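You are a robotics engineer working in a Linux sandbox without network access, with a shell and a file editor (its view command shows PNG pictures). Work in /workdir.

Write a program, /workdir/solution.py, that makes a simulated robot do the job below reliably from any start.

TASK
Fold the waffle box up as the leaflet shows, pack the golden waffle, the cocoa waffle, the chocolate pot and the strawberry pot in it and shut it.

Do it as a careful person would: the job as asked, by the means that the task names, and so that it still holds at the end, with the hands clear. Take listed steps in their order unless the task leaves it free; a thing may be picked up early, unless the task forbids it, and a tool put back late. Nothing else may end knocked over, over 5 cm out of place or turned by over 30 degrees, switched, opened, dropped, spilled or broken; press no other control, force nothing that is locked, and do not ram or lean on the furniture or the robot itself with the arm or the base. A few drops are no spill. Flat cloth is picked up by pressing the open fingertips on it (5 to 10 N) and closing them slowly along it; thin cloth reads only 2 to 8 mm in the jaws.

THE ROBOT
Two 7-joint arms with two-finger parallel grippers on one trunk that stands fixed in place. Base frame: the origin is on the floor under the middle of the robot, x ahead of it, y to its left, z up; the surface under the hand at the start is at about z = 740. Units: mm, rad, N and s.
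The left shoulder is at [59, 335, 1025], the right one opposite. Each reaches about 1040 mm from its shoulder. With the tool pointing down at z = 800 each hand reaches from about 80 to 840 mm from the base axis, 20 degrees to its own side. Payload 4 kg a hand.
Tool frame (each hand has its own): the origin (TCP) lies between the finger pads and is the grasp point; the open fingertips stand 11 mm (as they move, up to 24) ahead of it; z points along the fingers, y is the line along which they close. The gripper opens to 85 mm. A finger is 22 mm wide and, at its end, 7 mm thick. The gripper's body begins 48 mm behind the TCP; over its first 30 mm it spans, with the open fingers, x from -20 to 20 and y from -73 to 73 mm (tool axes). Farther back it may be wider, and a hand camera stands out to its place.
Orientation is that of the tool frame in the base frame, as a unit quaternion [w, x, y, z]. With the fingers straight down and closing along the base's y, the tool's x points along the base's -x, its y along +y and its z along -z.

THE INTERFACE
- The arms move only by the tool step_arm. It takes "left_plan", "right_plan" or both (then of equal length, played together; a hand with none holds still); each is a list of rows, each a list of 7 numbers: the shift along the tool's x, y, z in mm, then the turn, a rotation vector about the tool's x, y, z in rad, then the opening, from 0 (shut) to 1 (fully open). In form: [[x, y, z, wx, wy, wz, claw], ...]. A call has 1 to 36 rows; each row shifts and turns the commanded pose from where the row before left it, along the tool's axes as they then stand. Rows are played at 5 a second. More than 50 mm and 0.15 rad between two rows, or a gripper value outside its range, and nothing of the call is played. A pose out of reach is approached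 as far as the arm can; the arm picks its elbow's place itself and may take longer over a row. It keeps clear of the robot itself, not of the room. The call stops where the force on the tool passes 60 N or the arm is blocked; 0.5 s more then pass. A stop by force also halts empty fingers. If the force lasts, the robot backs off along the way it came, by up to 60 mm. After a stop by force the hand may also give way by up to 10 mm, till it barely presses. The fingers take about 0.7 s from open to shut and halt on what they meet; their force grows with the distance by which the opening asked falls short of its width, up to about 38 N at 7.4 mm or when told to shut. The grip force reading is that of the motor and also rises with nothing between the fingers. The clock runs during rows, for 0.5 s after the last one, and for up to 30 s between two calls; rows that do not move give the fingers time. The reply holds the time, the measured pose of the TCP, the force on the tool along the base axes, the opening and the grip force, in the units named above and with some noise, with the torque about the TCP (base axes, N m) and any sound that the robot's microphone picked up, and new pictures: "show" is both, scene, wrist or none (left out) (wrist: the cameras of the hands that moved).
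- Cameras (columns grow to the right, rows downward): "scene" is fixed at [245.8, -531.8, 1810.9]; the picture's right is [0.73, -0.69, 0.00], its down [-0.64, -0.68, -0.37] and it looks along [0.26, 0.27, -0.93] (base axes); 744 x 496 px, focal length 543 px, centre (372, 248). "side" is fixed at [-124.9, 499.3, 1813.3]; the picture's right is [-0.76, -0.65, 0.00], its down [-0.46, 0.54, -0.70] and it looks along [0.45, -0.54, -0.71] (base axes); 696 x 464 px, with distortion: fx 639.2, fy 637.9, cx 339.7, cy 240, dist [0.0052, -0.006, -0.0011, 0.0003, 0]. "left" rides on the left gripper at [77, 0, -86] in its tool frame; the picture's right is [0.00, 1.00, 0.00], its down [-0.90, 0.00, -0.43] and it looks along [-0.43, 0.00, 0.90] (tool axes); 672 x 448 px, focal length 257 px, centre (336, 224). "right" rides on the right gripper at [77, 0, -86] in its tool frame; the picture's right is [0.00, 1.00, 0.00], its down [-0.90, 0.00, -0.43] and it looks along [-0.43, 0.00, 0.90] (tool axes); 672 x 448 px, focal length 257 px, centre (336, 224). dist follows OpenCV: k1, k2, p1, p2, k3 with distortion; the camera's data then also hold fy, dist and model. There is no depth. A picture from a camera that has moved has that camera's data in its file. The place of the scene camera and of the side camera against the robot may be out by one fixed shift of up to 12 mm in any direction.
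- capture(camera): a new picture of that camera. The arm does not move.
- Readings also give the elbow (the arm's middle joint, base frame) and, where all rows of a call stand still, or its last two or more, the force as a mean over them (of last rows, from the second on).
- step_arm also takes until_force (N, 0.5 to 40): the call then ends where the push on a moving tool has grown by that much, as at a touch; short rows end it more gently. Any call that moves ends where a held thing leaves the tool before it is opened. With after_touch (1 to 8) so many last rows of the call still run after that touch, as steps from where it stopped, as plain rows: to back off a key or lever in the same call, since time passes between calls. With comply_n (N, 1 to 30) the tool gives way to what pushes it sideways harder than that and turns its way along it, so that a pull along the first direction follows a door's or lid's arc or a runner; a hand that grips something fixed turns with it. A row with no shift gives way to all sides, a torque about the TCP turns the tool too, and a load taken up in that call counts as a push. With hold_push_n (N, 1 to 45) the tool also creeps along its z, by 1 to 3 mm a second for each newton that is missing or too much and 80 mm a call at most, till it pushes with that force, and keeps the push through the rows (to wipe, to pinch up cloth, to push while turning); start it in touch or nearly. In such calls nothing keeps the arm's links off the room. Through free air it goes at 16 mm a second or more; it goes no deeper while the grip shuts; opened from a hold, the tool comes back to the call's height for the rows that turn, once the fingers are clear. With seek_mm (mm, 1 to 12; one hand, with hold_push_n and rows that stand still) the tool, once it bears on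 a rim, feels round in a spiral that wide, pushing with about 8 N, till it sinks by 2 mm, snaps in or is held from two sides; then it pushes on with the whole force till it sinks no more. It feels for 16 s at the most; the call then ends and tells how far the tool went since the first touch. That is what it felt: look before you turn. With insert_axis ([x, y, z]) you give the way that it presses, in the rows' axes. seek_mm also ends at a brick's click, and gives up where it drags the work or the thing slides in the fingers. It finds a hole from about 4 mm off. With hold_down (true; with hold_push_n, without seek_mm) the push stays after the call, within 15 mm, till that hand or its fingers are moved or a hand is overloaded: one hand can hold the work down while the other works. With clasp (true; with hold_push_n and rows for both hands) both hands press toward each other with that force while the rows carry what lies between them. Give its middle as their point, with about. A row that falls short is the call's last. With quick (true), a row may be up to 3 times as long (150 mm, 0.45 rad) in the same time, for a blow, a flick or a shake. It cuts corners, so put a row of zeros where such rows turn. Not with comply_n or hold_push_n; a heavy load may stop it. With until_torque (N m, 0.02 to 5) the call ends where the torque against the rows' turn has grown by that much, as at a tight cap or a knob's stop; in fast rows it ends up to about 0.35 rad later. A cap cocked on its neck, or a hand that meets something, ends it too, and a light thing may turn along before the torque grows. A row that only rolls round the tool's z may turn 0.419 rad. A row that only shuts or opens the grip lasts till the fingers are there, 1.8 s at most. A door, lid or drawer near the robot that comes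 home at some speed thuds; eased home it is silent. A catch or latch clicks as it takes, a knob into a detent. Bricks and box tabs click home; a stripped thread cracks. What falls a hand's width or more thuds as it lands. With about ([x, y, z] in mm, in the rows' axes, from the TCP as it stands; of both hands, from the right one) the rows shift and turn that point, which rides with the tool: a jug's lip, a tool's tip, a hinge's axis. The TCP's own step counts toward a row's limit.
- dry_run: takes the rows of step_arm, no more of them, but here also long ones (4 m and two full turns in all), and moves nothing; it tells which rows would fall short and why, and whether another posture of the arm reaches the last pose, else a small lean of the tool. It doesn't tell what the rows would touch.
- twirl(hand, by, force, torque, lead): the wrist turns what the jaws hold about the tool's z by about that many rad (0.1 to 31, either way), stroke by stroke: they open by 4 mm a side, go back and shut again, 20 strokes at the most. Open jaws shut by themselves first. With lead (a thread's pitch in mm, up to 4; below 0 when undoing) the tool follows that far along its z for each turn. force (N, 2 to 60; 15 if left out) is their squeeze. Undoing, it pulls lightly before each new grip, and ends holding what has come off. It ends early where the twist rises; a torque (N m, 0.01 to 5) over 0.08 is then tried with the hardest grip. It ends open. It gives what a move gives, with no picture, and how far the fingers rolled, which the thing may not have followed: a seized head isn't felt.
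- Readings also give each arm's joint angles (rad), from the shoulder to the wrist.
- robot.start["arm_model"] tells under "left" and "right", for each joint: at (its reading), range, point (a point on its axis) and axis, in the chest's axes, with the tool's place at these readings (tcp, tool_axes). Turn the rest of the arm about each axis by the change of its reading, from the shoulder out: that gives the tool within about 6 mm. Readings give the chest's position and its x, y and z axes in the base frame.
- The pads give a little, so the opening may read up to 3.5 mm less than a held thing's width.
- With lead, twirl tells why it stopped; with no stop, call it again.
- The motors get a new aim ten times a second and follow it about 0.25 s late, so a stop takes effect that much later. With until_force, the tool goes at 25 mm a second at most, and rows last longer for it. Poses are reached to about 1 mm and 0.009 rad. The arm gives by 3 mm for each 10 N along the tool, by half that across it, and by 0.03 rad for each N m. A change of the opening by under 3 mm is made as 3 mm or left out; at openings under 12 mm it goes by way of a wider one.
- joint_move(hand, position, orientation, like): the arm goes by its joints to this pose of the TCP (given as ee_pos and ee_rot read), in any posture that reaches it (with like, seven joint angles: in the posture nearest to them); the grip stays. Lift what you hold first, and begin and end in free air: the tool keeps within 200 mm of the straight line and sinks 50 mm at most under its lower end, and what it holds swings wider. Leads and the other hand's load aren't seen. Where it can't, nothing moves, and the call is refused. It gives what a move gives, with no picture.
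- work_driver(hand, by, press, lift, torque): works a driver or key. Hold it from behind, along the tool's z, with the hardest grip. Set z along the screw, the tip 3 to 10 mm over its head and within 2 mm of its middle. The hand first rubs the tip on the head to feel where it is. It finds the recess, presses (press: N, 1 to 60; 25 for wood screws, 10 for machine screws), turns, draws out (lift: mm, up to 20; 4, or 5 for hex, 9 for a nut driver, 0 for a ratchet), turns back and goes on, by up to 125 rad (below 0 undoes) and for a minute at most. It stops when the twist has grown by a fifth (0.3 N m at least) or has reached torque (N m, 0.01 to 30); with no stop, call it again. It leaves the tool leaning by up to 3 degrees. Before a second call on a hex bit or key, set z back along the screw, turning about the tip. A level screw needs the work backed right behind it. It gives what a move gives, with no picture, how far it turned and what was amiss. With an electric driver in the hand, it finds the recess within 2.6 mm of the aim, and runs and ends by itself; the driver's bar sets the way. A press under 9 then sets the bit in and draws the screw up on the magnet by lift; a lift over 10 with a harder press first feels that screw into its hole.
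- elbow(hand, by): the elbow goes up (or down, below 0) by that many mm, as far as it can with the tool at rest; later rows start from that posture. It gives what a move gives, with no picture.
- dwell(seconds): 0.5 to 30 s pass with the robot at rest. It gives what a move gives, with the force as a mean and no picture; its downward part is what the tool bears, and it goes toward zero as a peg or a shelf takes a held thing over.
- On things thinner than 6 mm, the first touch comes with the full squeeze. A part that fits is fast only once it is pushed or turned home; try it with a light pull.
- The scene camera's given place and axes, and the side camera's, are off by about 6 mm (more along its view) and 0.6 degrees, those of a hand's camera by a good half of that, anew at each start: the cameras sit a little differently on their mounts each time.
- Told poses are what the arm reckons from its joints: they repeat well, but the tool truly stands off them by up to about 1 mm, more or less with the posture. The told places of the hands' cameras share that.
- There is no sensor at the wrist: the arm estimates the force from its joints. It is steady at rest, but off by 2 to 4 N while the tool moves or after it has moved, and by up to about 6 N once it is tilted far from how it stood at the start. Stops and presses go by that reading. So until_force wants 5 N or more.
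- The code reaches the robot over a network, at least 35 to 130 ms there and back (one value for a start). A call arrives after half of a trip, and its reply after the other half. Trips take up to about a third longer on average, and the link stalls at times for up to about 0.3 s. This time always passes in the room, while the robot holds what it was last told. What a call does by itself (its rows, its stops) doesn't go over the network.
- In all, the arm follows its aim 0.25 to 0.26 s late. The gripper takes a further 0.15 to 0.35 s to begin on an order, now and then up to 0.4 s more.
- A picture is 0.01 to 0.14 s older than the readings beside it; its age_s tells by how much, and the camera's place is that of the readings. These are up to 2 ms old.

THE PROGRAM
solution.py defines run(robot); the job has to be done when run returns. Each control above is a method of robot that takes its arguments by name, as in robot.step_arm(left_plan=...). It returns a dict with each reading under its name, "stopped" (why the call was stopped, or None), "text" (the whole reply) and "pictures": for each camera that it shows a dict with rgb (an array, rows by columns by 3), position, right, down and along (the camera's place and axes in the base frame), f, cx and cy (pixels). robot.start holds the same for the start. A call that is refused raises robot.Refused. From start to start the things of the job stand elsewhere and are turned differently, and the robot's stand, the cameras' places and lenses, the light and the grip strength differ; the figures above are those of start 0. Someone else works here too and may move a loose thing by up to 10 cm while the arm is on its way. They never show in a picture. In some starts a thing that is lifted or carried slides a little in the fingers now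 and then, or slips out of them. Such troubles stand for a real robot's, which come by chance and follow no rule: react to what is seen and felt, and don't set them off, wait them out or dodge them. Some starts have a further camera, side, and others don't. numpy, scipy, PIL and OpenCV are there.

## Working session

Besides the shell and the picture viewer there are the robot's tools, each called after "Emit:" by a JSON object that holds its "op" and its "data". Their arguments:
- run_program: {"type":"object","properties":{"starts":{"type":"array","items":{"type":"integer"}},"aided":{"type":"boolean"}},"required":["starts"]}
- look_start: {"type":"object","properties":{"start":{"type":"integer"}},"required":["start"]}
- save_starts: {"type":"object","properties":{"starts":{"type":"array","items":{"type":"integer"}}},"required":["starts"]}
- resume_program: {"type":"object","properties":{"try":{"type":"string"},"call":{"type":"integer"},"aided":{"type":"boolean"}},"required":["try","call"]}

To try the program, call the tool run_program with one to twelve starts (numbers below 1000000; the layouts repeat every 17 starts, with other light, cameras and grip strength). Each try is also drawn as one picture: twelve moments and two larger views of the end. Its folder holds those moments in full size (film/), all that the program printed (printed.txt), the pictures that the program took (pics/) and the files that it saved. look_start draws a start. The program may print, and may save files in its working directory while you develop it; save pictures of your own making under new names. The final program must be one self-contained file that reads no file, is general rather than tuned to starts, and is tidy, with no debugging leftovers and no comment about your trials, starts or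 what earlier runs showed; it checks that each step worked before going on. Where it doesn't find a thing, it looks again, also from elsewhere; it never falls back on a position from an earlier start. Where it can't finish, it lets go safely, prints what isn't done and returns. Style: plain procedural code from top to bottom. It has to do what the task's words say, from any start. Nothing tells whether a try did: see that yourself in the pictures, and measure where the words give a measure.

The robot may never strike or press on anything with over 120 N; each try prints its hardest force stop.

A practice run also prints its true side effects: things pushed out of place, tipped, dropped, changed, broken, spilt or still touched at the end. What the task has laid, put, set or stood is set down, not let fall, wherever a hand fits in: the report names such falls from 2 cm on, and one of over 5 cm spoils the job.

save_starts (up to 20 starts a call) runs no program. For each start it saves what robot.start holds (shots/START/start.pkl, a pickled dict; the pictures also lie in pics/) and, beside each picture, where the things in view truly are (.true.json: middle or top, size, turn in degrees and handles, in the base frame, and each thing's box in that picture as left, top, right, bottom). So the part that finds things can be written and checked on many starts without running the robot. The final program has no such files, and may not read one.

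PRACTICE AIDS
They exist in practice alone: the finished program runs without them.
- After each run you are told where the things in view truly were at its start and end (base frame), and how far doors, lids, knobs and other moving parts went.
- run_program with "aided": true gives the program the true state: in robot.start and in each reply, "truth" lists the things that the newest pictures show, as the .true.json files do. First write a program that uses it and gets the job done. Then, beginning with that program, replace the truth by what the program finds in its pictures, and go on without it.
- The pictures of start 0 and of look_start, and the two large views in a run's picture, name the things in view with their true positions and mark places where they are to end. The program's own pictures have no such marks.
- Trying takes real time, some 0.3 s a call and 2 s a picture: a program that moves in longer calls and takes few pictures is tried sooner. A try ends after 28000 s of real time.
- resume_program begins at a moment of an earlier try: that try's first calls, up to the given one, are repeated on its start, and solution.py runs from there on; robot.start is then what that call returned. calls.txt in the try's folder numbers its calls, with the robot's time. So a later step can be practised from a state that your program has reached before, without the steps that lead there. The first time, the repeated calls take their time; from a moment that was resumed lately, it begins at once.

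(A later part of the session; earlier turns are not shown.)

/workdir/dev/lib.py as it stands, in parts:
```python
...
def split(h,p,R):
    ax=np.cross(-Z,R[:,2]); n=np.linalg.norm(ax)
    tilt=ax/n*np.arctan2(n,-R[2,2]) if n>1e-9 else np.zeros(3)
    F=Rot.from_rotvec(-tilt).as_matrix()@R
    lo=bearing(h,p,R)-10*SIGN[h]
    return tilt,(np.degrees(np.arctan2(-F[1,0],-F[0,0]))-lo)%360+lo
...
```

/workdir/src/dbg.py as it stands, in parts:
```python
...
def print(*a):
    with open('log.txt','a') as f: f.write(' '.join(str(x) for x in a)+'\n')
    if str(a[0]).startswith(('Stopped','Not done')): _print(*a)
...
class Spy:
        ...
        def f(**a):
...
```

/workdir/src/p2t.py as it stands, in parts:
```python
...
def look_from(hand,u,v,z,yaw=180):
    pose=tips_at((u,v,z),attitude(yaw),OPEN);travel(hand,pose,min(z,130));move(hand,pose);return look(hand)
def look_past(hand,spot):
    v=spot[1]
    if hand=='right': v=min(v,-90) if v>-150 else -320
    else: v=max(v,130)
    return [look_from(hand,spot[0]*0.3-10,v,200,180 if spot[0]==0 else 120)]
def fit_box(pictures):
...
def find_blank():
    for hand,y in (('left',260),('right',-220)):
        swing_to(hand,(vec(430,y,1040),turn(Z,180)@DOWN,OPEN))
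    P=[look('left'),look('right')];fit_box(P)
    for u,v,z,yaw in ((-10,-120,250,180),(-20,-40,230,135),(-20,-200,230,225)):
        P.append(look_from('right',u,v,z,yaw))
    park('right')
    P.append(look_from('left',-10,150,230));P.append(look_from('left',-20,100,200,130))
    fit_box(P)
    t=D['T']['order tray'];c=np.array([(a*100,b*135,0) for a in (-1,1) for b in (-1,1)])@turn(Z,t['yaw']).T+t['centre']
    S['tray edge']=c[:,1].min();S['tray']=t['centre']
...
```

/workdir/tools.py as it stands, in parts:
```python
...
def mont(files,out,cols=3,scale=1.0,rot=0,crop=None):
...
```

```bash
cd /workdir; ./lg | sed 's/ q=[-0-9,]*//; s/ ey=[-0-9]*//' | cut -c1-130
```

```text
runs/056_start8
== 0 call 0 t 0.0
#1 join L 430,260,1040 F=0,-0,-0 w=85.1/0.1
#2 join R 430,-220,1040 F=0,-1,-0 w=85.1/0.0
#3 capt left
#4 capt right
#5 step R -10,-120,261 F=-1,1,0 w=85.1/0.1
#6 step R -10,-120,261 F=-2,1,1 w=85.1/0.1
#7 capt right box 544.0,-211.9,-15.8 miss -0.0,0.1,0.0
#8 step R -20,-40,241 F=1,-2,0 w=85.1/0.2
#9 step R -20,-40,241 F=1,-2,1 w=85.1/0.1
#10 capt right box 544.0,-211.8,-15.8 miss 0.0,0.0,0.0
#11 step R -21,-200,241 F=0,0,-1 w=85.1/0.1
#12 step R -20,-200,241 F=1,0,-1 w=85.1/0.0
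#13 capt right box 544.0,-211.9,-15.8 miss -0.0,0.1,0.0
#14 step R -0,-330,261 F=0,2,1 w=85.1/0.0
#15 step L -10,150,241 F=0,2,1 w=85.1/0.1
#16 step L -10,150,241 F=1,1,1 w=85.1/0.0
#17 capt left box 544.1,-211.8,-15.6 miss -0.1,0.0,-0.1
#18 step L -20,100,210 F=-0,1,0 w=85.1/0.1
#19 step L -20,100,211 F=0,1,0 w=85.1/0.0
#20 capt left box 544.0,-211.9,-15.7 miss -0.0,0.1,-0.0
== 1 call 20 t 33.8
#21 step L -0,62,47 F=1,0,1 w=0.0/29.3
#22 step L 0,62,26 F=1,-0,1 w=0.0/29.4
#23 step L -0,62,23 F=2,-0,33 w=0.0/29.2
#24 step L -0,62,23 F=-2,-0,32 w=0.0/28.7
#25 step R 123,1,94 F=-2,2,-0 w=60.5/0.1
#26 step R 118,0,23 F=1,-1,6 w=60.5/1.2
#27 step R 111,-0,24 F=12,2,0 w=61.6/5.7
#28 step R 27,-0,50 F=4,0,4 w=60.8/2.0 fs=140 fbe=-4 ffe=-4
#29 dwel fs=142 fbe=-8 ffe=-8
#30 step R 91,0,124 F=-1,-0,-0 w=59.9/0.0 fs=83 fbe=-0 ffe=-0
#31 step R 17,-90,211 F=1,-0,1 w=85.1/0.1
#32 step R 17,-90,211 F=1,-0,1 w=85.1/0.0
#33 capt right box 543.4,-211.6,-16.0 miss 0.6,-0.2,0.3
#34 step L -0,62,23 F=5,-0,33 w=0.0/29.2
#35 step R -123,-0,93 F=-1,1,1 w=60.5/0.1
#36 step R -118,0,23 F=-2,-1,10 w=60.8/1.8
#37 step R -113,1,22 F=-13,-0,11 w=62.5/8.4
#38 step R -28,-0,48 F=-3,-2,3 w=60.8/3.1 ns=144 nbe=-10 nfe=-10
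#39 dwel nbe=-14 nfe=-14
#40 step R -92,0,124 F=-0,-1,-1 w=59.6/0.0 ns=85 nbe=-0 nfe=-0
#41 step R -36,-90,211 F=0,0,2 w=85.1/0.1
#42 step R -36,-90,211 F=0,-0,2 w=85.1/0.0
#43 capt right box 543.6,-211.8,-15.9 miss 0.4,0.0,0.1
== 2 call 43 t 84.8
#44 step R -124,-131,105 F=-1,-1,2 w=0.0/21.5
#45 step R -61,-71,44 F=2,-1,0 w=0.0/22.2 ns=83 nbe=147
#46 dwel
#47 step R -57,-112,115 F=1,-1,-2 w=0.0/21.9 ns=80 nbe=83
#48 step R 124,-131,105 F=0,-1,-0 w=0.0/21.8
#49 step R 61,-71,45 F=-2,-2,1 w=0.0/21.7 fs=79 fbe=148
#50 dwel
#51 step R 55,-112,115 F=0,0,-2 w=0.0/21.9 fbe=83
#52 step R -11,-90,212 F=-0,-1,-1 w=84.8/0.0
#53 step R -10,-90,212 F=-0,-1,-1 w=84.8/0.0
#54 capt right box 543.2,-211.8,-15.7 miss 0.8,0.0,-0.0
== 3 call 54 t 108.9
#55 step L -0,62,136 F=1,0,1 w=0.0/29.1
#56 step L 0,270,261 F=0,-0,-0 w=85.1/0.0
#57 step R -90,-1,110 F=1,-1,0 w=43.9/0.1
#58 step R -90,-1,53 F=0,-1,0 w=2.0/30.3 ns=90
#59 step R -159,-23,53 F=2,-0,-0 w=2.0/30.4
#60 step R -160,-23,133 F=1,-1,-1 w=30.1/0.1 ns=85
#61 step R -10,-81,242 F=0,0,-0 w=85.1/0.0
#62 step R -11,-80,242 F=0,0,-1 w=85.1/0.0
#63 capt right box 473.2,-189.8,0.2 miss 1.5,-0.1,-0.2
#64 step R -1,-77,46 F=-2,0,-0 w=0.0/29.2
#65 step R -0,-76,27 F=-1,1,0 w=0.0/29.5
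#66 step R -0,-78,23 F=1,2,26 w=0.0/29.7
#67 step L -125,131,105 F=1,2,0 w=0.0/26.4
#68 step L -62,71,43 F=1,0,-0 w=0.0/27.3 ns=82 nfe=151
#69 dwel
#70 step L -57,112,114 F=-0,-0,-1 w=0.0/27.1 ns=80 nfe=85
#71 step L 125,132,104 F=0,0,1 w=0.0/26.3
#72 step L 61,70,44 F=0,1,-0 w=0.0/27.0 fs=81 ffe=147
#73 dwel fs=79
#74 step L 56,111,114 F=0,-1,2 w=0.0/26.7 ffe=83
#75 step L -10,130,211 F=-1,-1,-1 w=85.1/0.1
#76 step L -10,131,210 F=-1,-1,-1 w=85.1/0.0
#77 capt left box 473.3,-190.0,-0.1 miss -0.1,0.2,0.2
== 4 call 77 t 157.2
#78 step R -1,-77,23 F=-0,-3,27 w=0.0/29.5
#79 step L 5,190,96 F=1,0,1 w=50.4/0.1
#80 step L 5,185,25 F=-2,3,10 w=51.1/2.7
#81 step L 6,179,25 F=-1,10,10 w=52.0/6.8
#82 step L 5,84,35 F=2,2,3 w=50.8/1.1 wt=15 iw=156
#83 dwel
#84 step L 4,157,109 F=1,0,0 w=50.4/0.1 wt=5 iw=92
#85 step L -10,151,212 F=0,0,0 w=85.1/0.0
#86 step L -10,151,211 F=0,0,-0 w=85.1/0.0
#87 capt left box 472.7,-189.0,0.1 miss 0.5,-0.8,0.1
#88 step L -1,127,92 F=-0,1,0 w=85.1/0.0
#89 step L 1,116,18 F=-0,2,5 w=85.1/0.1
#90 step L 1,111,17 F=-1,10,6 w=85.7/0.6
#91 step L 1,100,49 F=-2,10,4 w=85.7/0.7 fw=33 iw=93
#92 step L 1,81,66 F=-4,11,14 w=85.7/0.8 fw=58 wt=7
#93 step L 0,66,73 F=1,3,0 w=85.1/0.1 ffe=99 nfe=96 fw=88 wt=3 iw=82
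#94 step L -0,91,69 F=1,-0,2 w=40.0/0.6 fs=81 ffe=96 nfe=94 fw=90
#95 step L 1,91,54 F=1,-2,10 w=5.9/36.4 fs=88 ns=88 ffe=90 nfe=90 wt=53 iw=126
#96 step L -1,90,51 F=1,-1,0 w=10.1/1.5 wt=44 iw=128
#97 step L 22,90,42 F=1,-3,1 w=10.1/1.0 wt=46
#98 step L 21,89,28 F=-5,3,33 w=9.5/4.1 wt=73 iw=103
#99 step L 22,91,28 F=-7,6,36 w=6.5/36.4 wt=78
#100 step L 22,90,27 F=-5,4,31 w=14.8/0.1 wt=88 iw=92 heard: click, click
#101 step L 22,90,34 F=1,-1,-0 w=14.4/0.0
#102 step L -8,90,103 F=1,-0,1 w=40.3/0.1
== 5 call 102 t 210.3
#103 step R -0,-78,138 F=-0,1,-1 w=0.0/29.9
#104 step L 1,271,260 F=-1,-0,1 w=85.1/0.0
#105 step R -90,-1,111 F=-0,-0,0 w=44.5/0.0
#106 step R -90,-1,53 F=-0,-1,0 w=2.0/30.3 ns=89
#107 step R -90,60,54 F=0,-3,0 w=2.0/30.4
#108 step R -90,59,133 F=0,-1,-1 w=30.1/0.0
#109 step R -10,-81,242 F=-0,0,0 w=85.1/0.0
#110 step R -10,-81,242 F=-0,-0,1 w=85.1/0.1
#111 capt right box 472.2,-128.0,0.0 miss 1.0,-2.0,0.0
#112 step R 0,-330,263 F=-0,0,-1 w=85.1/0.1
#113 step L -3,-185,45 F=1,0,0 w=0.0/29.7
#114 step L -3,-185,25 F=1,-1,1 w=0.0/29.6
#115 step L -3,-185,23 F=2,4,32 w=0.0/29.7
#116 step R 4,-362,98 F=0,2,0 w=40.0/0.1
#117 step R 4,-356,26 F=-0,1,6 w=40.0/0.2
#118 step R 5,-350,26 F=-0,-13,2 w=41.6/5.9
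#119 step R 4,-282,54 F=1,-2,1 w=40.0/0.6 flap=130
#120 dwel
#121 step R 4,-335,122 F=-0,-0,-0 w=40.0/0.1 flap=73
#122 step R -10,-320,213 F=0,-2,-1 w=85.1/0.1
#123 step R -10,-320,213 F=0,-2,-1 w=85.1/0.1
#124 capt right box 472.3,-128.0,-0.1 miss -0.1,0.0,0.1
#125 step L -3,-185,23 F=-2,2,32 w=0.0/30.0
#126 step R 118,-251,97 F=-1,-0,0 w=50.4/0.0
#127 step R 112,-252,25 F=-0,-0,4 w=50.4/0.2
#128 step R 105,-251,26 F=14,0,0 w=52.0/6.3 farw=2
#129 step R 29,-251,40 F=1,-1,3 w=50.4/0.6 farw=155
#130 dwel
#131 step R 91,-251,121 F=-0,0,-2 w=50.4/0.1 farw=91
#132 step R 15,-321,213 F=1,0,-1 w=85.1/0.0
#133 step R 15,-320,212 F=1,-0,-0 w=85.1/0.1
#134 capt right box 472.3,-128.0,-0.1 miss -0.1,0.0,0.1
#135 step L -3,-185,23 F=5,2,32 w=0.0/29.8
#136 step R -119,-251,97 F=-0,1,1 w=50.4/0.0
#137 step R -112,-252,25 F=-1,-0,9 w=50.8/1.6
#138 step R -107,-251,24 F=-18,-4,9 w=52.7/9.0
#139 step R -29,-251,40 F=-2,0,4 w=50.4/0.2 nw=156
#140 dwel
#141 step R -91,-252,121 F=0,0,-1 w=50.4/0.0 nw=91
#142 step R -35,-320,212 F=0,0,-2 w=85.1/0.0
#143 step R -36,-321,213 F=0,-0,-2 w=85.1/0.0
#144 capt right box 472.3,-128.0,-0.1 miss -0.1,0.0,0.1
== 6 call 144 t 300.7
#145 step R 0,-331,262 F=0,-1,-1 w=85.1/0.1
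#146 step L -2,-186,136 F=-0,-0,1 w=0.0/30.1
#147 step L 0,25,46 F=1,1,0 w=0.0/29.6
#148 step L 0,26,26 F=0,-0,3 w=0.0/30.1
#149 step L 0,25,25 F=2,-2,24 w=0.0/30.0
#150 step R -0,-324,123 F=-1,-0,0 w=56.3/0.2
#151 step R 0,-322,38 F=2,2,-2 w=2.0/30.2 flap=89
#152 step R 0,-145,219 F=5,-6,2 w=2.0/30.7 lid=74 flap=34
#153 dwel
#154 step R 0,-91,264 F=3,-5,-6 w=2.0/30.5 wt=86 bw=73 lid=16 flap=30
#155 dwel
#156 step R -0,-210,219 F=-0,-2,0 w=2.0/30.7 fbe=85 lid=26 flap=52
#157 step R -0,-187,274 F=2,-4,0 w=40.0/0.1
#158 step L 0,26,136 F=-0,1,-1 w=0.0/29.0
#159 step R 0,-332,263 F=0,0,0 w=85.1/0.0
== 7 call 159 t 334.1
#160 step L 0,59,241 F=0,0,-0 w=78.8/0.1
#161 capt left box 471.2,-126.6,-0.1 miss 1.0,-1.4,0.1
#162 step L 52,295,229 F=-0,-0,1 w=85.1/0.0
#163 step L 52,295,230 F=-0,-0,1 w=85.1/0.1
#164 capt left box 471.0,-126.5,0.0 miss 0.2,-0.1,-0.1
#165 step L 157,307,143 F=-0,1,0 w=67.1/0.2
#166 capt left box 471.0,-126.5,0.0 miss 0.2,-0.1,-0.1
#167 step L 157,306,34 F=1,-0,1 w=67.1/0.0
#168 step L 157,306,34 F=1,0,1 w=48.8/1.4
#169 step L -26,-34,47 F=-0,-0,-0 w=48.8/1.5 bw=28
#170 step L -26,-35,31 F=0,0,1 w=48.8/1.3
#171 step L 0,30,190 F=-0,-0,-1 w=56.9/0.0
#172 step L 0,29,190 F=-0,0,-0 w=85.1/0.0
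#173 capt left box 471.2,-126.5,-0.2 miss -0.0,-0.1,0.1
#174 step L 52,294,230 F=-1,-1,1 w=85.1/0.0
#175 step L 52,294,230 F=-1,-0,1 w=85.1/0.0
#176 capt left box 471.0,-126.5,0.0 miss 0.2,-0.1,-0.1
#177 step L 70,294,144 F=-1,-0,0 w=69.1/0.0
#178 capt left box 471.0,-126.5,0.0 miss 0.2,-0.1,-0.1
#179 step L 69,294,34 F=0,0,1 w=69.1/0.0
#180 step L 69,294,34 F=-0,0,1 w=50.8/1.8
#181 step L -27,30,46 F=0,-0,-1 w=50.8/1.4
#182 step L -26,30,32 F=1,2,1 w=50.8/2.3
#183 step L 1,29,190 F=0,-0,0 w=58.9/0.0
#184 step L 0,30,190 F=-0,-0,-0 w=84.8/0.0
#185 capt left box 471.2,-126.5,-0.2 miss -0.0,-0.1,0.1
#186 step L 53,294,231 F=-0,-1,-0 w=84.8/0.2
#187 step L 53,294,231 F=-0,-0,-0 w=84.8/0.1
#188 capt left box 471.0,-126.5,0.0 miss 0.2,-0.1,-0.1
#189 step L -20,324,146 F=-0,-1,1 w=61.9/0.1
#190 capt left box 471.0,-126.5,0.0 miss 0.2,-0.1,-0.1
#191 step L -20,324,37 F=0,1,0 w=61.9/0.0
#192 step L -20,324,38 F=0,1,0 w=47.2/17.8
#193 step L 50,-35,50 F=-0,1,-0 w=47.2/18.0
#194 step L 50,-35,36 F=-1,2,2 w=47.2/18.1
#195 step L 1,30,191 F=0,2,-0 w=52.0/0.0
#196 step L 1,29,192 F=-0,2,-0 w=85.1/0.2
#197 capt left box 471.2,-126.5,-0.2 miss -0.0,-0.1,0.1
#198 step L 52,294,231 F=-1,-1,-0 w=85.1/0.1
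#199 step L 52,294,230 F=-0,-1,-0 w=85.1/0.0
#200 capt left box 471.0,-126.5,0.0 miss 0.2,-0.1,-0.1
#201 step L -9,241,147 F=0,1,0 w=61.9/0.1
#202 capt left box 471.0,-126.5,0.0 miss 0.2,-0.1,-0.1
#203 step L -9,241,37 F=0,0,0 w=61.9/0.1
#204 step L -9,241,37 F=0,0,0 w=47.2/18.3
#205 step L 51,29,50 F=-0,0,0 w=47.2/18.0
#206 step L 51,29,35 F=-0,1,2 w=47.2/18.1
#207 step L 1,29,192 F=-1,1,0 w=52.0/0.1
#208 step L 1,29,192 F=-1,1,0 w=85.1/0.0
#209 capt left box 471.2,-126.5,-0.2 miss -0.0,-0.1,0.1
== 8 call 209 t 405.5
#210 step L 1,152,74 F=1,0,1 w=0.0/29.0
#211 step L 1,117,29 F=1,1,0 w=0.0/29.4
#212 step R -0,-258,59 F=-1,-1,0 w=0.0/29.4 lid=29
#213 step R -0,-107,69 F=0,-2,-1 w=0.0/27.3 fbe=90 nbe=90 bw=88 lid=40
#214 step R 0,-92,94 F=0,-3,-2 w=0.0/27.2 lid=46
#215 step R 0,-39,107 F=-1,-3,-0 w=0.0/26.6 bw=90 lid=66
#216 step L 1,148,84 F=0,1,2 w=0.0/30.0
#217 step L 1,98,84 F=0,1,-1 w=0.0/27.8 flap=97
#218 step R -0,-36,92 F=1,-2,3 w=0.0/27.5 lid=79 flap=99
#219 step L 1,144,123 F=1,-0,0 w=0.0/29.7 flap=96
#220 step R -0,46,75 F=1,-3,2 w=0.0/26.7 lid=92 flap=89
#221 dwel fs=89
#222 step R 0,46,100 F=1,-2,-1 w=0.0/29.4
#223 step L 1,270,262 F=-0,-0,-1 w=85.1/0.0
#224 step R -1,-61,241 F=-1,-0,-2 w=84.8/0.0
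#225 capt right box 470.6,-125.3,-0.4 miss 0.5,-1.4,0.3
== end call 225 t 455.7 real 241
```

```bash
cd /workdir; python3 - <<'E'
from tools import *
a=sorted(glob.glob('runs/056*/pics/*.png'))
k=[f for f in a if int(f.split('/')[-1][:3]) in range(0,300)]
print(len(k))
mont(k[:20]+k[-2:]+k[21:23],'v/a.png',4,0.6)
E
```

```text
35
```

View /workdir/v/a.png

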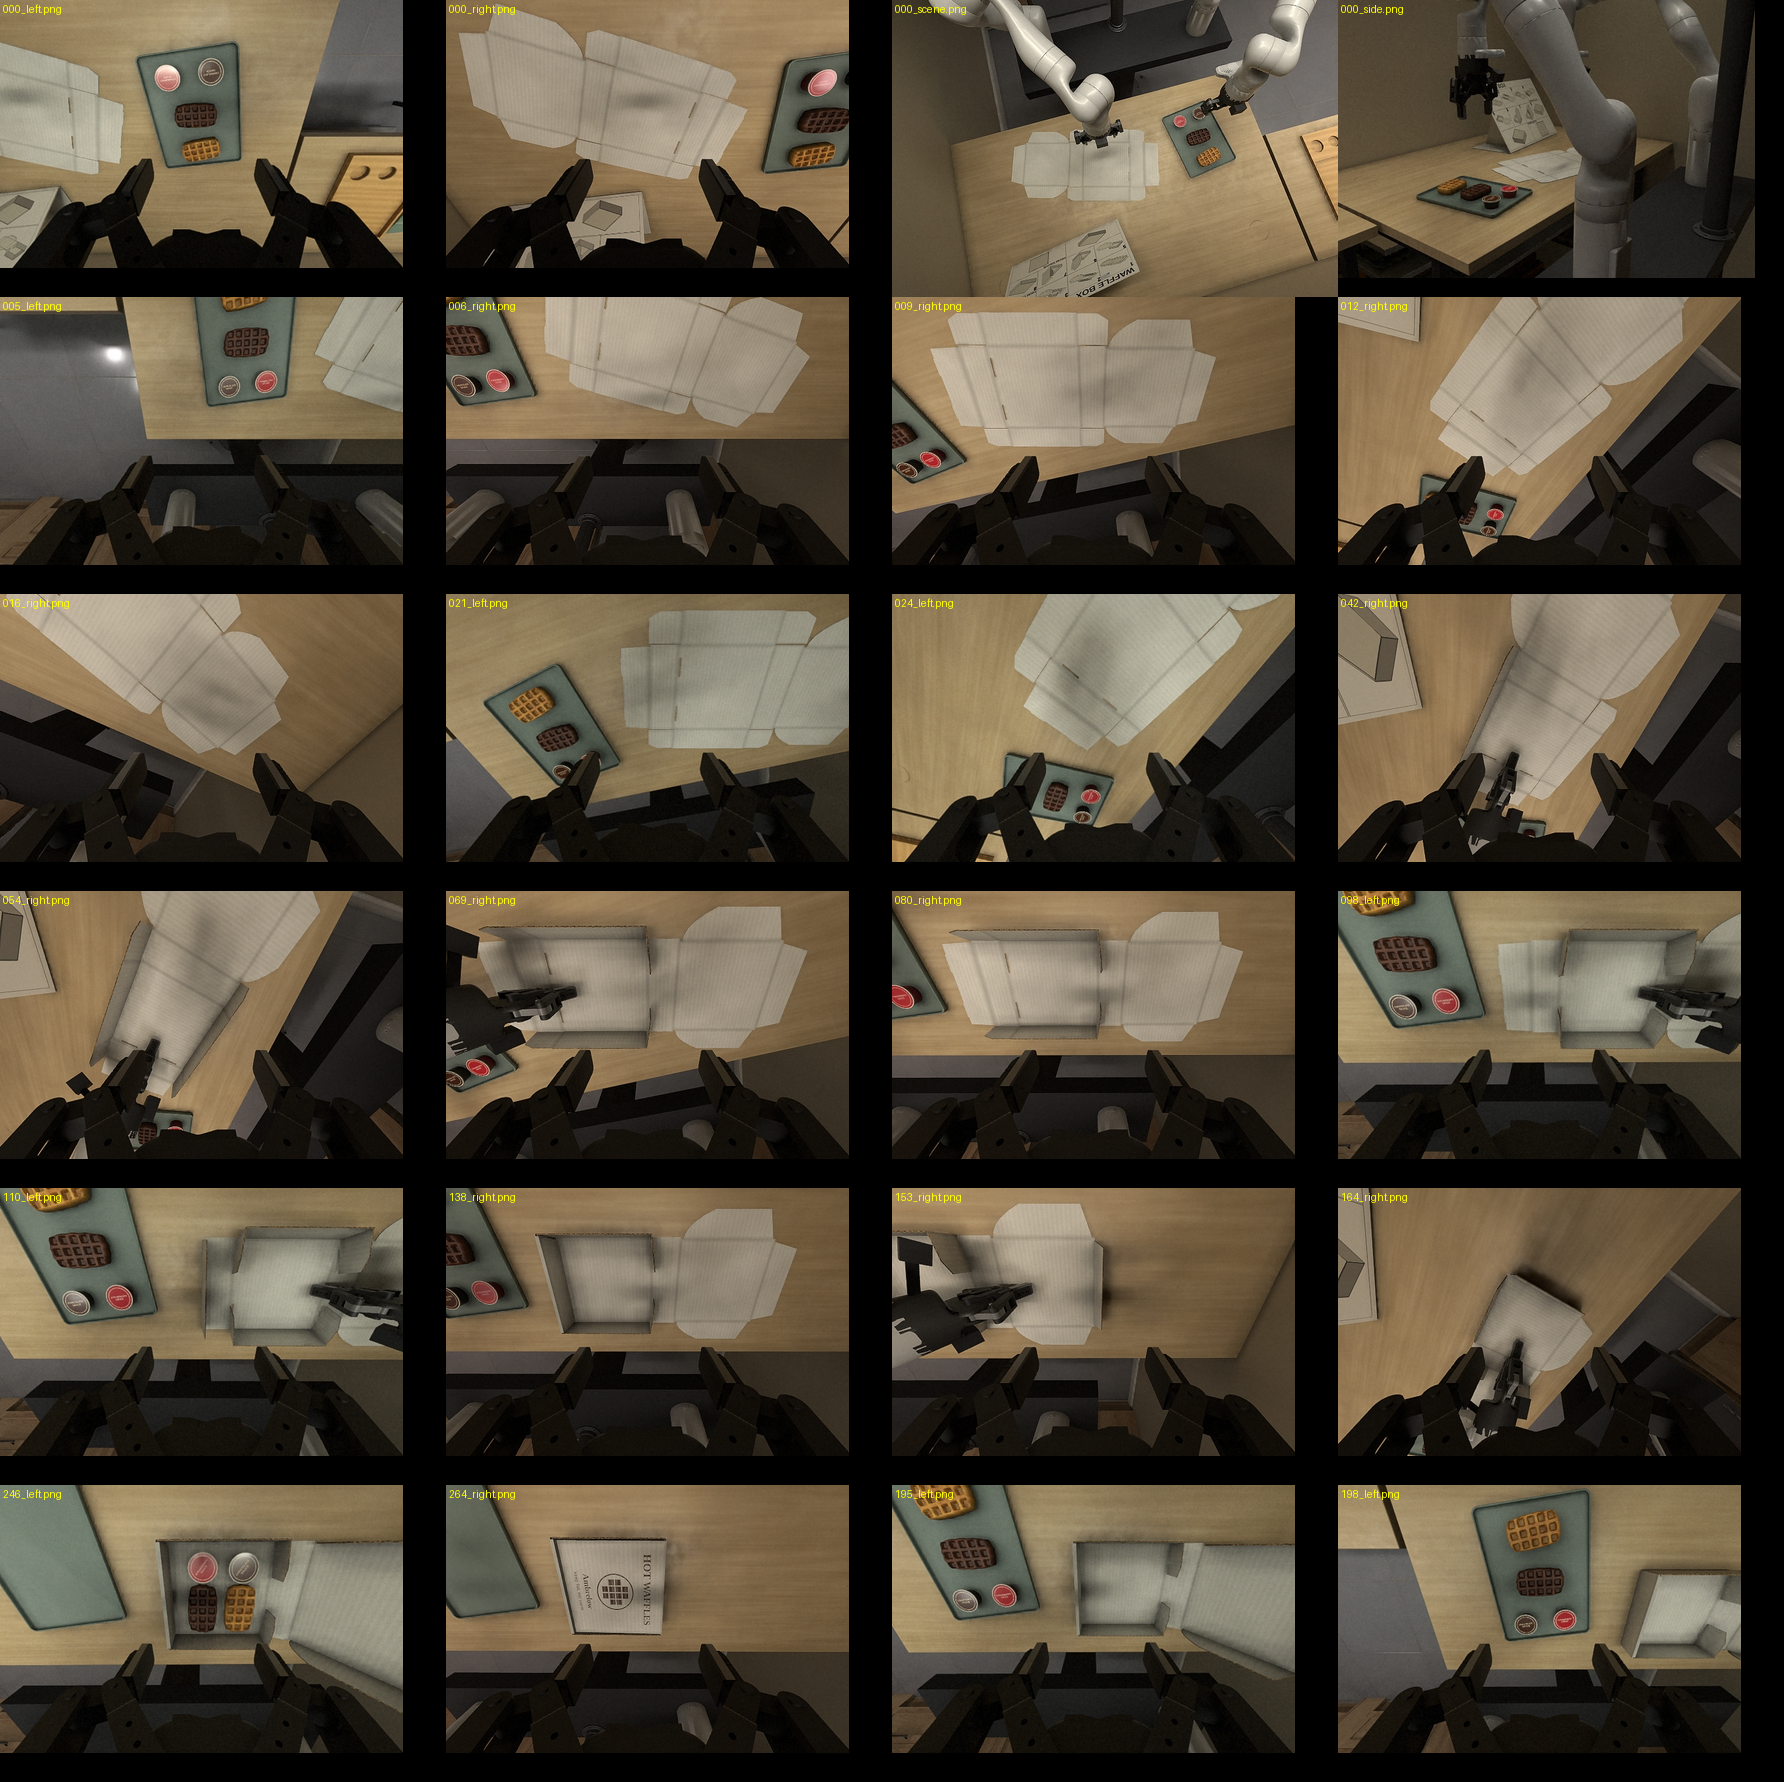

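```bash
cd /workdir; python3 - <<'E'
s=open('src/p2t.py').read()
s=s.replace("return [look_from(hand,spot[0]*0.3-10,v,200,180 if spot[0]==0 else 120)]","return [look_from(hand,-10,v,200)]")
s=s.replace("v=min(v,-90) if v>-150 else -320","v=-90 if v>-150 else -300")
s=s.replace("((-10,-120,250,180),(-20,-40,230,135),(-20,-200,230,225))","((0,-80,240,250),(0,-80,280,180),(0,-80,240,110))")
s=s.replace("P.append(look_from('left',-10,150,230));P.append(look_from('left',-20,100,200,130))","P.append(look_from('left',0,100,230,110));P.append(look_from('left',0,120,260))")
open('src/p2t.py','w').write(s)
E
./b t; cat > sm <<'E'
#!/bin/bash
# short summary of runs: ./sm 057 058
cd /workdir; for r in "$@"; do d=$(ls -d runs/$r*); echo "$d: $(grep -E 'STOP|Stopped|CRASH|heard|Not done' $d/log.txt | sed 's/ q=[-0-9,]*//; s/ ey=[-0-9]*//' | cut -c1-200)"; done
E
chmod +x sm
```

```text
(no output)
```

Emit:
{"op": "run_program", "data": {"starts": [17,19,26,21], "aided": true}}

```text
start 17: the program ran to its end; ended at 34 s after 15 calls; force stops 0; side effects: none; picture: runs/057_start17/film.png
truly, at the start (base frame, mm): waffle box middle [505.0, -321.0, 741.0], turned -176.0 degrees; golden waffle middle [567.0, 50.0, 754.0], turned -96.0 degrees; waffle box inside top [505.0, -322.0, 742.0], turned -176.0 degrees; cocoa waffle middle [481.0, 67.0, 754.0], turned -105.0 degrees; chocolate pot middle [405.0, 125.0, 755.0], turned -101.0 degrees; strawberry pot middle [389.0, 42.0, 755.0], turned -101.0 degrees; order tray middle [483.0, 66.0, 746.0], turned -101.0 degrees; waffle box front wall middle [496.0, -202.0, 741.0], turned to -0.0 degrees (shut 90.0, open 0.0); waffle box wall top middle [493.0, -173.0, 741.0], turned to -0.0 degrees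 (shut 90.0, open 0.0); waffle box inner wall middle [491.0, -144.0, 741.0], turned to -0.0 degrees (shut 90.0, open 0.0); waffle box right front ear middle [381.0, -211.0, 741.0], turned to -0.0 degrees (shut 90.0, open 0.0); waffle box left front ear middle [610.0, -193.0, 741.0], turned to -0.0 degrees (shut 90.0, open 0.0); waffle box right side middle [390.0, -330.0, 741.0], turned to -0.0 degrees (shut 90.0, open 0.0); waffle box left side middle [620.0, -312.0, 741.0], turned to -0.0 degrees (shut 90.0, open 0.0); waffle box back wall middle [514.0, -440.0, 741.0], turned to -0.0 degrees (shut 90.0, open 0.0); waffle box right back ear middle [399.0, -448.0, 741.0], turned to 0.0 degrees (shut 90.0, open 0.0)
truly, at the end (base frame, mm): waffle box middle [505.0, -321.0, 741.0], turned -176.0 degrees; golden waffle middle [567.0, 50.0, 754.0], turned -96.0 degrees; waffle box inside top [505.0, -322.0, 742.0], turned -176.0 degrees; cocoa waffle middle [481.0, 67.0, 754.0], turned -105.0 degrees; chocolate pot middle [405.0, 125.0, 755.0], turned -101.0 degrees; strawberry pot middle [389.0, 42.0, 755.0], turned -101.0 degrees; waffle box front wall middle [496.0, -202.0, 741.0], turned to -0.0 degrees (shut 90.0, open 0.0); waffle box wall top middle [493.0, -173.0, 741.0], turned to -0.0 degrees (shut 90.0, open 0.0); waffle box inner wall middle [491.0, -144.0, 741.0], turned to -0.0 degrees (shut 90.0, open 0.0); waffle box lid flap middle [532.0, -666.0, 741.0], turned to 0.0 degrees (shut 90.0, open 0.0); waffle box right front ear middle [381.0, -211.0, 741.0], turned to -0.0 degrees (shut 90.0, open 0.0); waffle box left front ear middle [610.0, -193.0, 741.0], turned to -0.0 degrees (shut 90.0, open 0.0); waffle box lid middle [523.0, -555.0, 741.0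], turned to 0.0 degrees (shut 90.0, open 0.0); waffle box right side middle [390.0, -330.0, 741.0], turned to -0.0 degrees (shut 90.0, open 0.0); waffle box left side middle [620.0, -312.0, 741.0], turned to -0.0 degrees (shut 90.0, open 0.0); waffle box right lid wing middle [417.0, -567.0, 741.0], turned to 0.0 degrees (shut 90.0, open 0.0)
truly, parts that move: waffle box front wall turns from 90 (shut) to 0 (open) degrees: -0 at the start, -0 to -0 on the way, -0 at the end; waffle box wall top turns from 90 (shut) to 0 (open) degrees: -0 at the start, -0 to -0 on the way, -0 at the end; waffle box inner wall turns from 90 (shut) to 0 (open) degrees: -0 at the start, -0 to -0 on the way, -0 at the end; waffle box right front ear turns from 90 (shut) to 0 (open) degrees: -0 at the start, -0 to -0 on the way, -0 at the end; waffle box left front ear turns from 90 (shut) to 0 (open) degrees: -0 at the start, -0 to -0 on the way, -0 at the end; waffle box right side turns from 90 (shut) to 0 (open) degrees: -0 at the start, -0 to -0 on the way, -0 at the end; waffle box left side turns from 90 (shut) to 0 (open) degrees: -0 at the start, -0 to -0 on the way, -0 at the end; waffle box back wall turns from 90 (shut) to 0 (open) degrees: -0 at the start, -0 to -0 on the way, -0 at the end
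Stopped: a pose is out of reach for the left hand. Not done: finding the blank, folding the sides up, folding the back ears in, folding the front ears in, folding the front wall, creasing the flap and the wings, raising the back wall and the lid, packing the waffles and pots, shutting the lid.

start 19: the program ran to its end; ended at 392 s after 172 calls; force stops 0; side effects: waffle box lid is still touched; picture: runs/057_start19/film.png
truly, at the start (base frame, mm): waffle box middle [492.0, -183.0, 741.0], turned 151.0 degrees; golden waffle middle [622.0, 131.0, 754.0], turned -89.0 degrees; waffle box inside top [492.0, -184.0, 742.0], turned 151.0 degrees; cocoa waffle middle [535.0, 136.0, 754.0], turned -98.0 degrees; chocolate pot middle [452.0, 184.0, 755.0], turned -94.0 degrees; strawberry pot middle [447.0, 100.0, 755.0], turned -94.0 degrees; waffle box right side middle [391.0, -128.0, 741.0], turned to -0.0 degrees (shut 90.0, open 0.0); waffle box right front ear middle [448.0, -24.0, 741.0], turned to -0.0 degrees (shut 90.0, open 0.0); waffle box front wall middle [549.0, -79.0, 741.0], turned to -0.0 degrees (shut 90.0, open 0.0); waffle box right back ear middle [335.0, -232.0, 741.0], turned to 0.0 degrees (shut 90.0, open 0.0); order tray middle [537.0, 136.0, 746.0], turned -94.0 degrees; waffle box back wall middle [435.0, -288.0, 741.0], turned to -0.0 degrees (shut 90.0, open 0.0); waffle box wall top middle [563.0, -53.0, 741.0], turned to 0.0 degrees (shut 90.0, open 0.0); waffle box inner wall middle [577.0, -27.0, 741.0], turned to 0.0 degrees (shut 90.0, open 0.0); waffle box left side middle [594.0, -239.0, 741.0], turned to -0.0 degrees (shut 90.0, open 0.0); waffle box left front ear middle [651.0, -134.0, 741.0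], turned to -0.0 degrees (shut 90.0, open 0.0)
truly, at the end (base frame, mm): waffle box middle [428.0, -128.0, 741.0], turned -178.0 degrees; golden waffle middle [622.0, 131.0, 754.0], turned -89.0 degrees; waffle box inside top [428.0, -129.0, 742.0], turned -178.0 degrees; cocoa waffle middle [535.0, 136.0, 754.0], turned -98.0 degrees; chocolate pot middle [452.0, 184.0, 755.0], turned -94.0 degrees; strawberry pot middle [447.0, 100.0, 755.0], turned -94.0 degrees; waffle box lid middle [435.0, -363.0, 741.0], turned to 0.0 degrees (shut 90.0, open 0.0); waffle box back wall middle [432.0, -247.0, 741.0], turned to -0.0 degrees (shut 90.0, open 0.0); waffle box right back ear middle [371.0, -222.0, 768.0], turned to 84.3 degrees (shut 90.0, open 0.0); waffle box left lid wing middle [520.0, -364.0, 763.0], turned to 91.6 degrees (shut 90.0, open 0.0); waffle box right lid wing middle [329.0, -370.0, 741.0], turned to 0.0 degrees (shut 90.0, open 0.0); waffle box left back ear middle [491.0, -219.0, 768.0], turned to 83.1 degrees (shut 90.0, open 0.0); waffle box lid flap middle [438.0, -458.0, 763.0], turned to 73.4 degrees (shut 90.0, open 0.0); waffle box right side middle [339.0, -131.0, 768.0], turned to 89.4 degrees (shut 90.0, open 0.0); waffle box left side middle [517.0, -125.0, 768.0], turned to 89.0 degrees (shut 90.0, open 0.0); waffle box inner wall middle [425.0, -41.0, 769.0], turned to 93.8 degrees (shut 90.0, open 0.0)
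truly, parts that move: waffle box right side turns from 90 (shut) to 0 (open) degrees: -0 at the start, -0 to 143.3 on the way, 89.4 at the end; waffle box right front ear turns from 90 (shut) to 0 (open) degrees: -0 at the start, -11.2 to 148.4 on the way, 89.6 at the end; waffle box front wall turns from 90 (shut) to 0 (open) degrees: -0 at the start, -0 to 90.5 on the way, 89.5 at the end; waffle box right back ear turns from 90 (shut) to 0 (open) degrees: 0 at the start, -11.2 to 149.5 on the way, 84.3 at the end; waffle box back wall turns from 90 (shut) to 0 (open) degrees: -0 at the start, -0.2 to 0.4 on the way, -0 at the end; waffle box wall top turns from 90 (shut) to 0 (open) degrees: 0 at the start, -1 to 87.9 on the way, 85.9 at the end; waffle box inner wall turns from 90 (shut) to 0 (open) degrees: 0 at the start, 0 to 156.3 on the way, 93.8 at the end; waffle box left side turns from 90 (shut) to 0 (open) degrees: -0 at the start, -0 to 143.2 on the way, 89 at the end
Stopped: the near wing does not stay up. Not done: creasing the flap and the wings, raising the back wall and the lid, packing the waffles and pots, shutting the lid.

start 26: the program ran to its end; ended at 93 s after 44 calls; force stops 0; side effects: waffle box is still touched; picture: runs/057_start26/film.png
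truly, at the start (base frame, mm): waffle box middle [365.0, -75.0, 741.0], turned -178.0 degrees; golden waffle middle [532.0, 245.0, 754.0], turned -87.0 degrees; waffle box inside top [365.0, -76.0, 742.0], turned -178.0 degrees; cocoa waffle middle [444.0, 249.0, 754.0], turned -96.0 degrees; chocolate pot middle [361.0, 294.0, 755.0], turned -92.0 degrees; strawberry pot middle [358.0, 210.0, 755.0], turned -92.0 degrees; waffle box front wall middle [361.0, 44.0, 741.0], turned to -0.0 degrees (shut 90.0, open 0.0); waffle box wall top middle [360.0, 74.0, 741.0], turned to -0.0 degrees (shut 90.0, open 0.0); waffle box left front ear middle [476.0, 48.0, 741.0], turned to -0.0 degrees (shut 90.0, open 0.0); waffle box left side middle [480.0, -71.0, 741.0], turned to -0.0 degrees (shut 90.0, open 0.0); waffle box inner wall middle [359.0, 103.0, 741.0], turned to 0.0 degrees (shut 90.0, open 0.0); waffle box right front ear middle [246.0, 40.0, 741.0], turned to -0.0 degrees (shut 90.0, open 0.0); waffle box right side middle [249.0, -79.0, 741.0], turned to -0.0 degrees (shut 90.0, open 0.0); order tray middle [447.0, 249.0, 746.0], turned -92.0 degrees; waffle box back wall middle [369.0, -194.0, 741.0], turned to -0.0 degrees (shut 90.0, open 0.0); waffle box left back ear middle [484.0, -189.0, 741.0], turned to 0.0 degrees (shut 90.0, open 0.0)
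truly, at the end (base frame, mm): waffle box middle [365.0, -74.0, 741.0], turned -178.0 degrees; golden waffle middle [532.0, 245.0, 754.0], turned -87.0 degrees; waffle box inside top [365.0, -76.0, 742.0], turned -178.0 degrees; cocoa waffle middle [444.0, 249.0, 754.0], turned -96.0 degrees; chocolate pot middle [361.0, 294.0, 755.0], turned -92.0 degrees; strawberry pot middle [358.0, 210.0, 755.0], turned -92.0 degrees; waffle box front wall middle [361.0, 45.0, 741.0], turned to 0.0 degrees (shut 90.0, open 0.0); waffle box wall top middle [360.0, 74.0, 741.0], turned to -0.0 degrees (shut 90.0, open 0.0); waffle box right back ear middle [278.0, -196.0, 768.0], turned to -0.2 degrees (shut 90.0, open 0.0); waffle box right front ear middle [270.0, 41.0, 768.0], turned to -0.2 degrees (shut 90.0, open 0.0); waffle box left front ear middle [453.0, 48.0, 768.0], turned to -0.5 degrees (shut 90.0, open 0.0); waffle box right side middle [274.0, -77.0, 768.0], turned to 84.0 degrees (shut 90.0, open 0.0); waffle box left side middle [457.0, -71.0, 768.0], turned to 83.4 degrees (shut 90.0, open 0.0); waffle box inner wall middle [359.0, 103.0, 741.0], turned to -0.0 degrees (shut 90.0, open 0.0); waffle box right lid wing middle [267.0, -316.0, 741.0], turned to 0.0 degrees (shut 90.0, open 0.0); waffle box back wall middle [369.0, -193.0, 741.0], turned to 0.1 degrees (shut 90.0, open 0.0)
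truly, parts that move: waffle box front wall turns from 90 (shut) to 0 (open) degrees: -0 at the start, -0 to -0 on the way, 0 at the end; waffle box wall top turns from 90 (shut) to 0 (open) degrees: -0 at the start, -0 to -0 on the way, -0 at the end; waffle box left front ear turns from 90 (shut) to 0 (open) degrees: -0 at the start, -10.4 to -0 on the way, -0.5 at the end; waffle box left side turns from 90 (shut) to 0 (open) degrees: -0 at the start, -0 to 142.9 on the way, 83.4 at the end; waffle box inner wall turns from 90 (shut) to 0 (open) degrees: 0 at the start, 0 to 0 on the way, -0 at the end; waffle box right front ear turns from 90 (shut) to 0 (open) degrees: -0 at the start, -10.8 to -0 on the way, -0.2 at the end; waffle box right side turns from 90 (shut) to 0 (open) degrees: -0 at the start, -0 to 143.1 on the way, 84 at the end; waffle box back wall turns from 90 (shut) to 0 (open) degrees: -0 at the start, -0 to 0.1 on the way, 0.1 at the end
Stopped: a pose is out of reach for the right hand. Not done: folding the back ears in, folding the front ears in, folding the front wall, creasing the flap and the wings, raising the back wall and the lid, packing the waffles and pots, shutting the lid.

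start 21: the program ran to its end; ended at 477 s after 230 calls; force stops 0; side effects: none; picture: runs/057_start21/film.png
truly, at the start (base frame, mm): waffle box middle [410.0, -206.0, 741.0], turned -156.0 degrees; golden waffle middle [518.0, 153.0, 754.0], turned -84.0 degrees; waffle box inside top [410.0, -207.0, 742.0], turned -156.0 degrees; cocoa waffle middle [430.0, 151.0, 754.0], turned -93.0 degrees; chocolate pot middle [344.0, 192.0, 755.0], turned -89.0 degrees; strawberry pot middle [345.0, 108.0, 755.0], turned -89.0 degrees; order tray middle [433.0, 151.0, 746.0], turned -89.0 degrees; waffle box left front ear middle [466.0, -50.0, 741.0], turned to -0.0 degrees (shut 90.0, open 0.0); waffle box left side middle [515.0, -159.0, 741.0], turned to -0.0 degrees (shut 90.0, open 0.0); waffle box front wall middle [361.0, -97.0, 741.0], turned to -0.0 degrees (shut 90.0, open 0.0); waffle box wall top middle [349.0, -70.0, 741.0], turned to -0.0 degrees (shut 90.0, open 0.0); waffle box inner wall middle [337.0, -44.0, 741.0], turned to -0.0 degrees (shut 90.0, open 0.0); waffle box right front ear middle [256.0, -144.0, 741.0], turned to -0.0 degrees (shut 90.0, open 0.0); waffle box left back ear middle [563.0, -267.0, 741.0], turned to 0.0 degrees (shut 90.0, open 0.0); waffle box right side middle [304.0, -253.0, 741.0], turned to -0.0 degrees (shut 90.0, open 0.0); waffle box back wall middle [458.0, -315.0, 741.0], turned to -0.0 degrees (shut 90.0, open 0.0)
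truly, at the end (base frame, mm): waffle box middle [425.0, -114.0, 741.0], turned 179.0 degrees; golden waffle middle [397.0, -156.0, 752.0], turned 0.0 degrees; waffle box inside top [425.0, -115.0, 742.0], turned 179.0 degrees; cocoa waffle middle [398.0, -84.0, 752.0], turned -1.0 degrees; chocolate pot middle [473.0, -152.0, 753.0], turned -44.0 degrees; strawberry pot middle [475.0, -86.0, 753.0], turned -44.0 degrees; waffle box lid middle [425.0, -118.0, 792.0], turned to 91.9 degrees (shut 90.0, open 0.0); waffle box back wall middle [424.0, -206.0, 768.0], turned to 90.0 degrees (shut 90.0, open 0.0); waffle box right back ear middle [364.0, -204.0, 768.0], turned to 89.6 degrees (shut 90.0, open 0.0); waffle box left back ear middle [484.0, -205.0, 768.0], turned to 89.6 degrees (shut 90.0, open 0.0); waffle box right lid wing middle [341.0, -114.0, 770.0], turned to 94.1 degrees (shut 90.0, open 0.0); waffle box left lid wing middle [508.0, -115.0, 770.0], turned to 93.9 degrees (shut 90.0, open 0.0); waffle box right side middle [336.0, -113.0, 768.0], turned to 89.4 degrees (shut 90.0, open 0.0); waffle box left side middle [513.0, -115.0, 768.0], turned to 89.4 degrees (shut 90.0, open 0.0); waffle box wall top middle [426.0, -24.0, 795.0], turned to 85.7 degrees (shut 90.0, open 0.0); order tray middle [433.0, 151.0, 746.0], turned -89.0 degrees
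truly, parts that move: waffle box left front ear turns from 90 (shut) to 0 (open) degrees: -0 at the start, -11.4 to 148 on the way, 89.6 at the end; waffle box left side turns from 90 (shut) to 0 (open) degrees: -0 at the start, -0 to 143.4 on the way, 89.4 at the end; waffle box front wall turns from 90 (shut) to 0 (open) degrees: -0 at the start, -0 to 90.5 on the way, 89.5 at the end; waffle box wall top turns from 90 (shut) to 0 (open) degrees: -0 at the start, -0 to 87.3 on the way, 85.7 at the end; waffle box inner wall turns from 90 (shut) to 0 (open) degrees: -0 at the start, -0 to 156.3 on the way, 93.5 at the end; waffle box right front ear turns from 90 (shut) to 0 (open) degrees: -0 at the start, -14.3 to 149.8 on the way, 89.6 at the end; waffle box left back ear turns from 90 (shut) to 0 (open) degrees: 0 at the start, -11.3 to 149.1 on the way, 89.6 at the end; waffle box right side turns from 90 (shut) to 0 (open) degrees: -0 at the start, -0 to 144.8 on the way, 89.4 at the end
```

```bash
cd /workdir; tail -4 runs/057_start17/log.txt | cut -c1-330; echo; tail -7 runs/057_start26/log.txt| cut -c1-330; echo; grep -A14 -B1 'farw=9' runs/057_start19/log.txt | cut -c1-150; for d in runs/057_start19 runs/057_start21; do grep -E 'STOP|heard' $d/log.txt | cut -c1-200; done; sed -n '/== 8/,$p' runs/057_start21/log.txt | cut -c1-140
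```

```text
#14 step R -0,-331,262 F=-1,1,-1 w=85.2/0.0 q=-39,39,-10,60,6,82,35 ey=-499
#15 step L -2,121,243 F=1,0,1 w=85.2/0.1 q=50,67,-26,5,26,108,11 ey=38 left hand out of reach, approached as far as the arm can: row 13 (row 13: joint 4 at its end (1 is at the shoulder); short by 21.0 mm and 0.052 rad)
Stopped: a pose is out of reach for the left hand. Not done: finding the blank, folding the sides up, folding the back ears in, folding the front ears in, folding the front wall, creasing the flap and the wings, raising the back wall and the lid, packing the waffles and pots, shutting the lid.
== end call 15 t 33.9 real 11

#41 step R -11,-90,212 F=0,1,1 w=85.2/0.0 q=41,11,14,114,-3,56,-23 ey=-281
#42 step R -10,-91,212 F=-1,1,1 w=85.2/0.1 q=41,11,14,114,-3,56,-23 ey=-281
#43 capt right box 365.0,-74.0,1.9 miss -0.2,-1.0,-0.0
== 2 call 43 t 90.8
#44 step R -120,-129,118 F=3,-0,0 w=0.0/22.5 q=10,8,-8,145,-24,25,5 ey=-325 right hand out of reach, approached as far as the arm can: row 4 (row 4: joint 4 at its end (1 is at the shoulder); short by 6.0 mm and 0.0 rad)
Stopped: a pose is out of reach for the right hand. Not done: folding the back ears in, folding the front ears in, folding the front wall, creasing the flap and the wings, raising the back wall and the lid, packing the waffles and pots, shutting the lid.
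== end call 44 t 93.2 real 44

#130 dwel
#131 step R 91,-251,121 F=-1,-1,1 w=49.9/0.1 q=-12,38,4,92,-18,61,-64 ey=-391 farw=92
#132 step R -10,-301,213 F=-2,-1,0 w=84.8/0.0 q=-25,15,-11,108,3,57,12 ey=-380
#133 step R -11,-301,213 F=-1,-1,0 w=84.8/0.0 q=-25,15,-11,108,3,57,12 ey=-380
#134 capt right box 429.2,-128.8,-0.5 miss -0.6,0.4,0.2
#135 step L -4,-184,22 F=3,0,29 w=0.0/18.5 q=40,62,-24,83,7,2,-52 ey=96
#136 step R -119,-251,97 F=-3,-1,1 w=49.9/0.1 q=-32,19,-2,138,-31,30,-33 ey=-406
#137 step R -112,-251,23 F=-1,-1,2 w=49.9/0.0 q=-41,35,-15,141,-44,10,-19 ey=-491
#138 step R -106,-250,23 F=-15,-6,3 w=52.8/8.5 q=-37,35,-11,139,-43,13,-21 ey=-480
#139 step R -105,-250,31 F=-0,-1,1 w=49.3/0.1 q=-36,33,-10,139,-42,15,-23 ey=-468 STOP stopped in row 3 (right hand): the held thing left the tool; th
#140 step R -30,-251,38 F=-2,-1,2 w=49.3/0.1 q=-24,34,-2,127,-37,25,-34 ey=-432
#141 dwel
#142 step R -91,-251,119 F=-2,-1,2 w=49.3/0.0 q=-24,17,4,133,-28,37,-39 ey=-385
#143 step R -10,-301,211 F=-3,0,-0 w=85.1/0.1 q=-21,15,-6,108,2,57,14 ey=-374
#144 step R -10,-301,211 F=-3,-0,0 w=85.1/0.1 q=-21,15,-6,108,2,57,13 ey=-373
#145 capt right box 428.6,-128.5,0.3 miss -0.0,0.1,-0.6
#100 step L 21,89,26 F=-6,-0,24 w=14.4/0.1 q=85,56,29,98,46,20,-114 ey=-20 wt=88 iw=92 heard: click, click
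#139 step R -105,-250,31 F=-0,-1,1 w=49.3/0.1 q=-36,33,-10,139,-42,15,-23 ey=-468 STOP stopped in row 3 (right hand): the held thing left the tool; the commanded pose is now the measured one
#97 step L 9,90,51 F=0,-1,0 w=9.2/1.8 q=50,47,-9,89,30,39,-78 ey=101 wt=47 STOP stopped in row 4 (left hand): the held thing left the tool; the commanded pose is now the measured one
#105 step L 21,89,26 F=-5,4,32 w=14.0/0.0 q=86,56,32,104,54,15,-122 ey=-18 fs=89 ns=89 wt=87 iw=93 heard: click, click
== 8 call 214 t 426.1
#215 step L -1,153,72 F=-1,1,1 w=0.0/29.2 q=14,39,-5,118,-71,32,-43 ey=271
#216 step L -0,118,27 F=0,-0,1 w=0.0/29.8 q=16,46,-10,116,-82,26,-34 ey=252
#217 step R -0,-257,58 F=1,-1,1 w=0.0/29.8 q=-5,35,20,118,-39,42,-35 ey=-358
#218 step R -0,-105,67 F=2,-3,0 w=0.0/29.8 q=29,32,25,120,-35,35,-68 ey=-227 fbe=90 nbe=90 bw=89 lid=40
#219 step R -1,-90,91 F=-0,-2,-2 w=0.0/26.9 q=42,31,33,117,-26,40,-82 ey=-190 wt=86 lid=46
#220 step R -1,-38,104 F=1,-0,0 w=0.0/26.5 q=50,32,35,112,-25,44,-90 ey=-164 bw=90 lid=68 flap=53
#221 step L 0,148,83 F=0,-0,0 w=0.0/29.5 q=61,40,37,102,-37,48,-96 ey=93
#222 step L -1,99,82 F=0,1,0 w=0.0/26.9 q=65,43,37,96,-37,51,-102 ey=69 flap=98
#223 step R -0,-34,90 F=-0,-2,3 w=0.0/26.8 q=49,33,34,113,-27,42,-89 ey=-158 lid=81
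#224 step L 0,146,120 F=-0,0,1 w=0.0/30.1 q=58,34,35,104,-39,49,-92 ey=131 flap=96
#225 step R 0,47,75 F=1,-3,5 w=0.0/27.2 q=57,39,33,105,-29,44,-99 ey=-111 lid=92 flap=89
#226 dwel
#227 step R -1,48,98 F=1,0,-1 w=0.0/30.0 q=58,36,34,105,-27,48,-100 ey=-120
#228 step L 1,272,259 F=-1,0,0 w=85.3/0.0 q=45,17,26,97,-8,68,-17 ey=248
#229 step R -1,-59,240 F=1,0,-0 w=84.8/0.2 q=37,16,19,102,-6,63,-16 ey=-265
#230 capt right box 424.7,-114.0,-0.6 miss 0.1,-7.0,0.5
== end call 230 t 477.3 real 252
```

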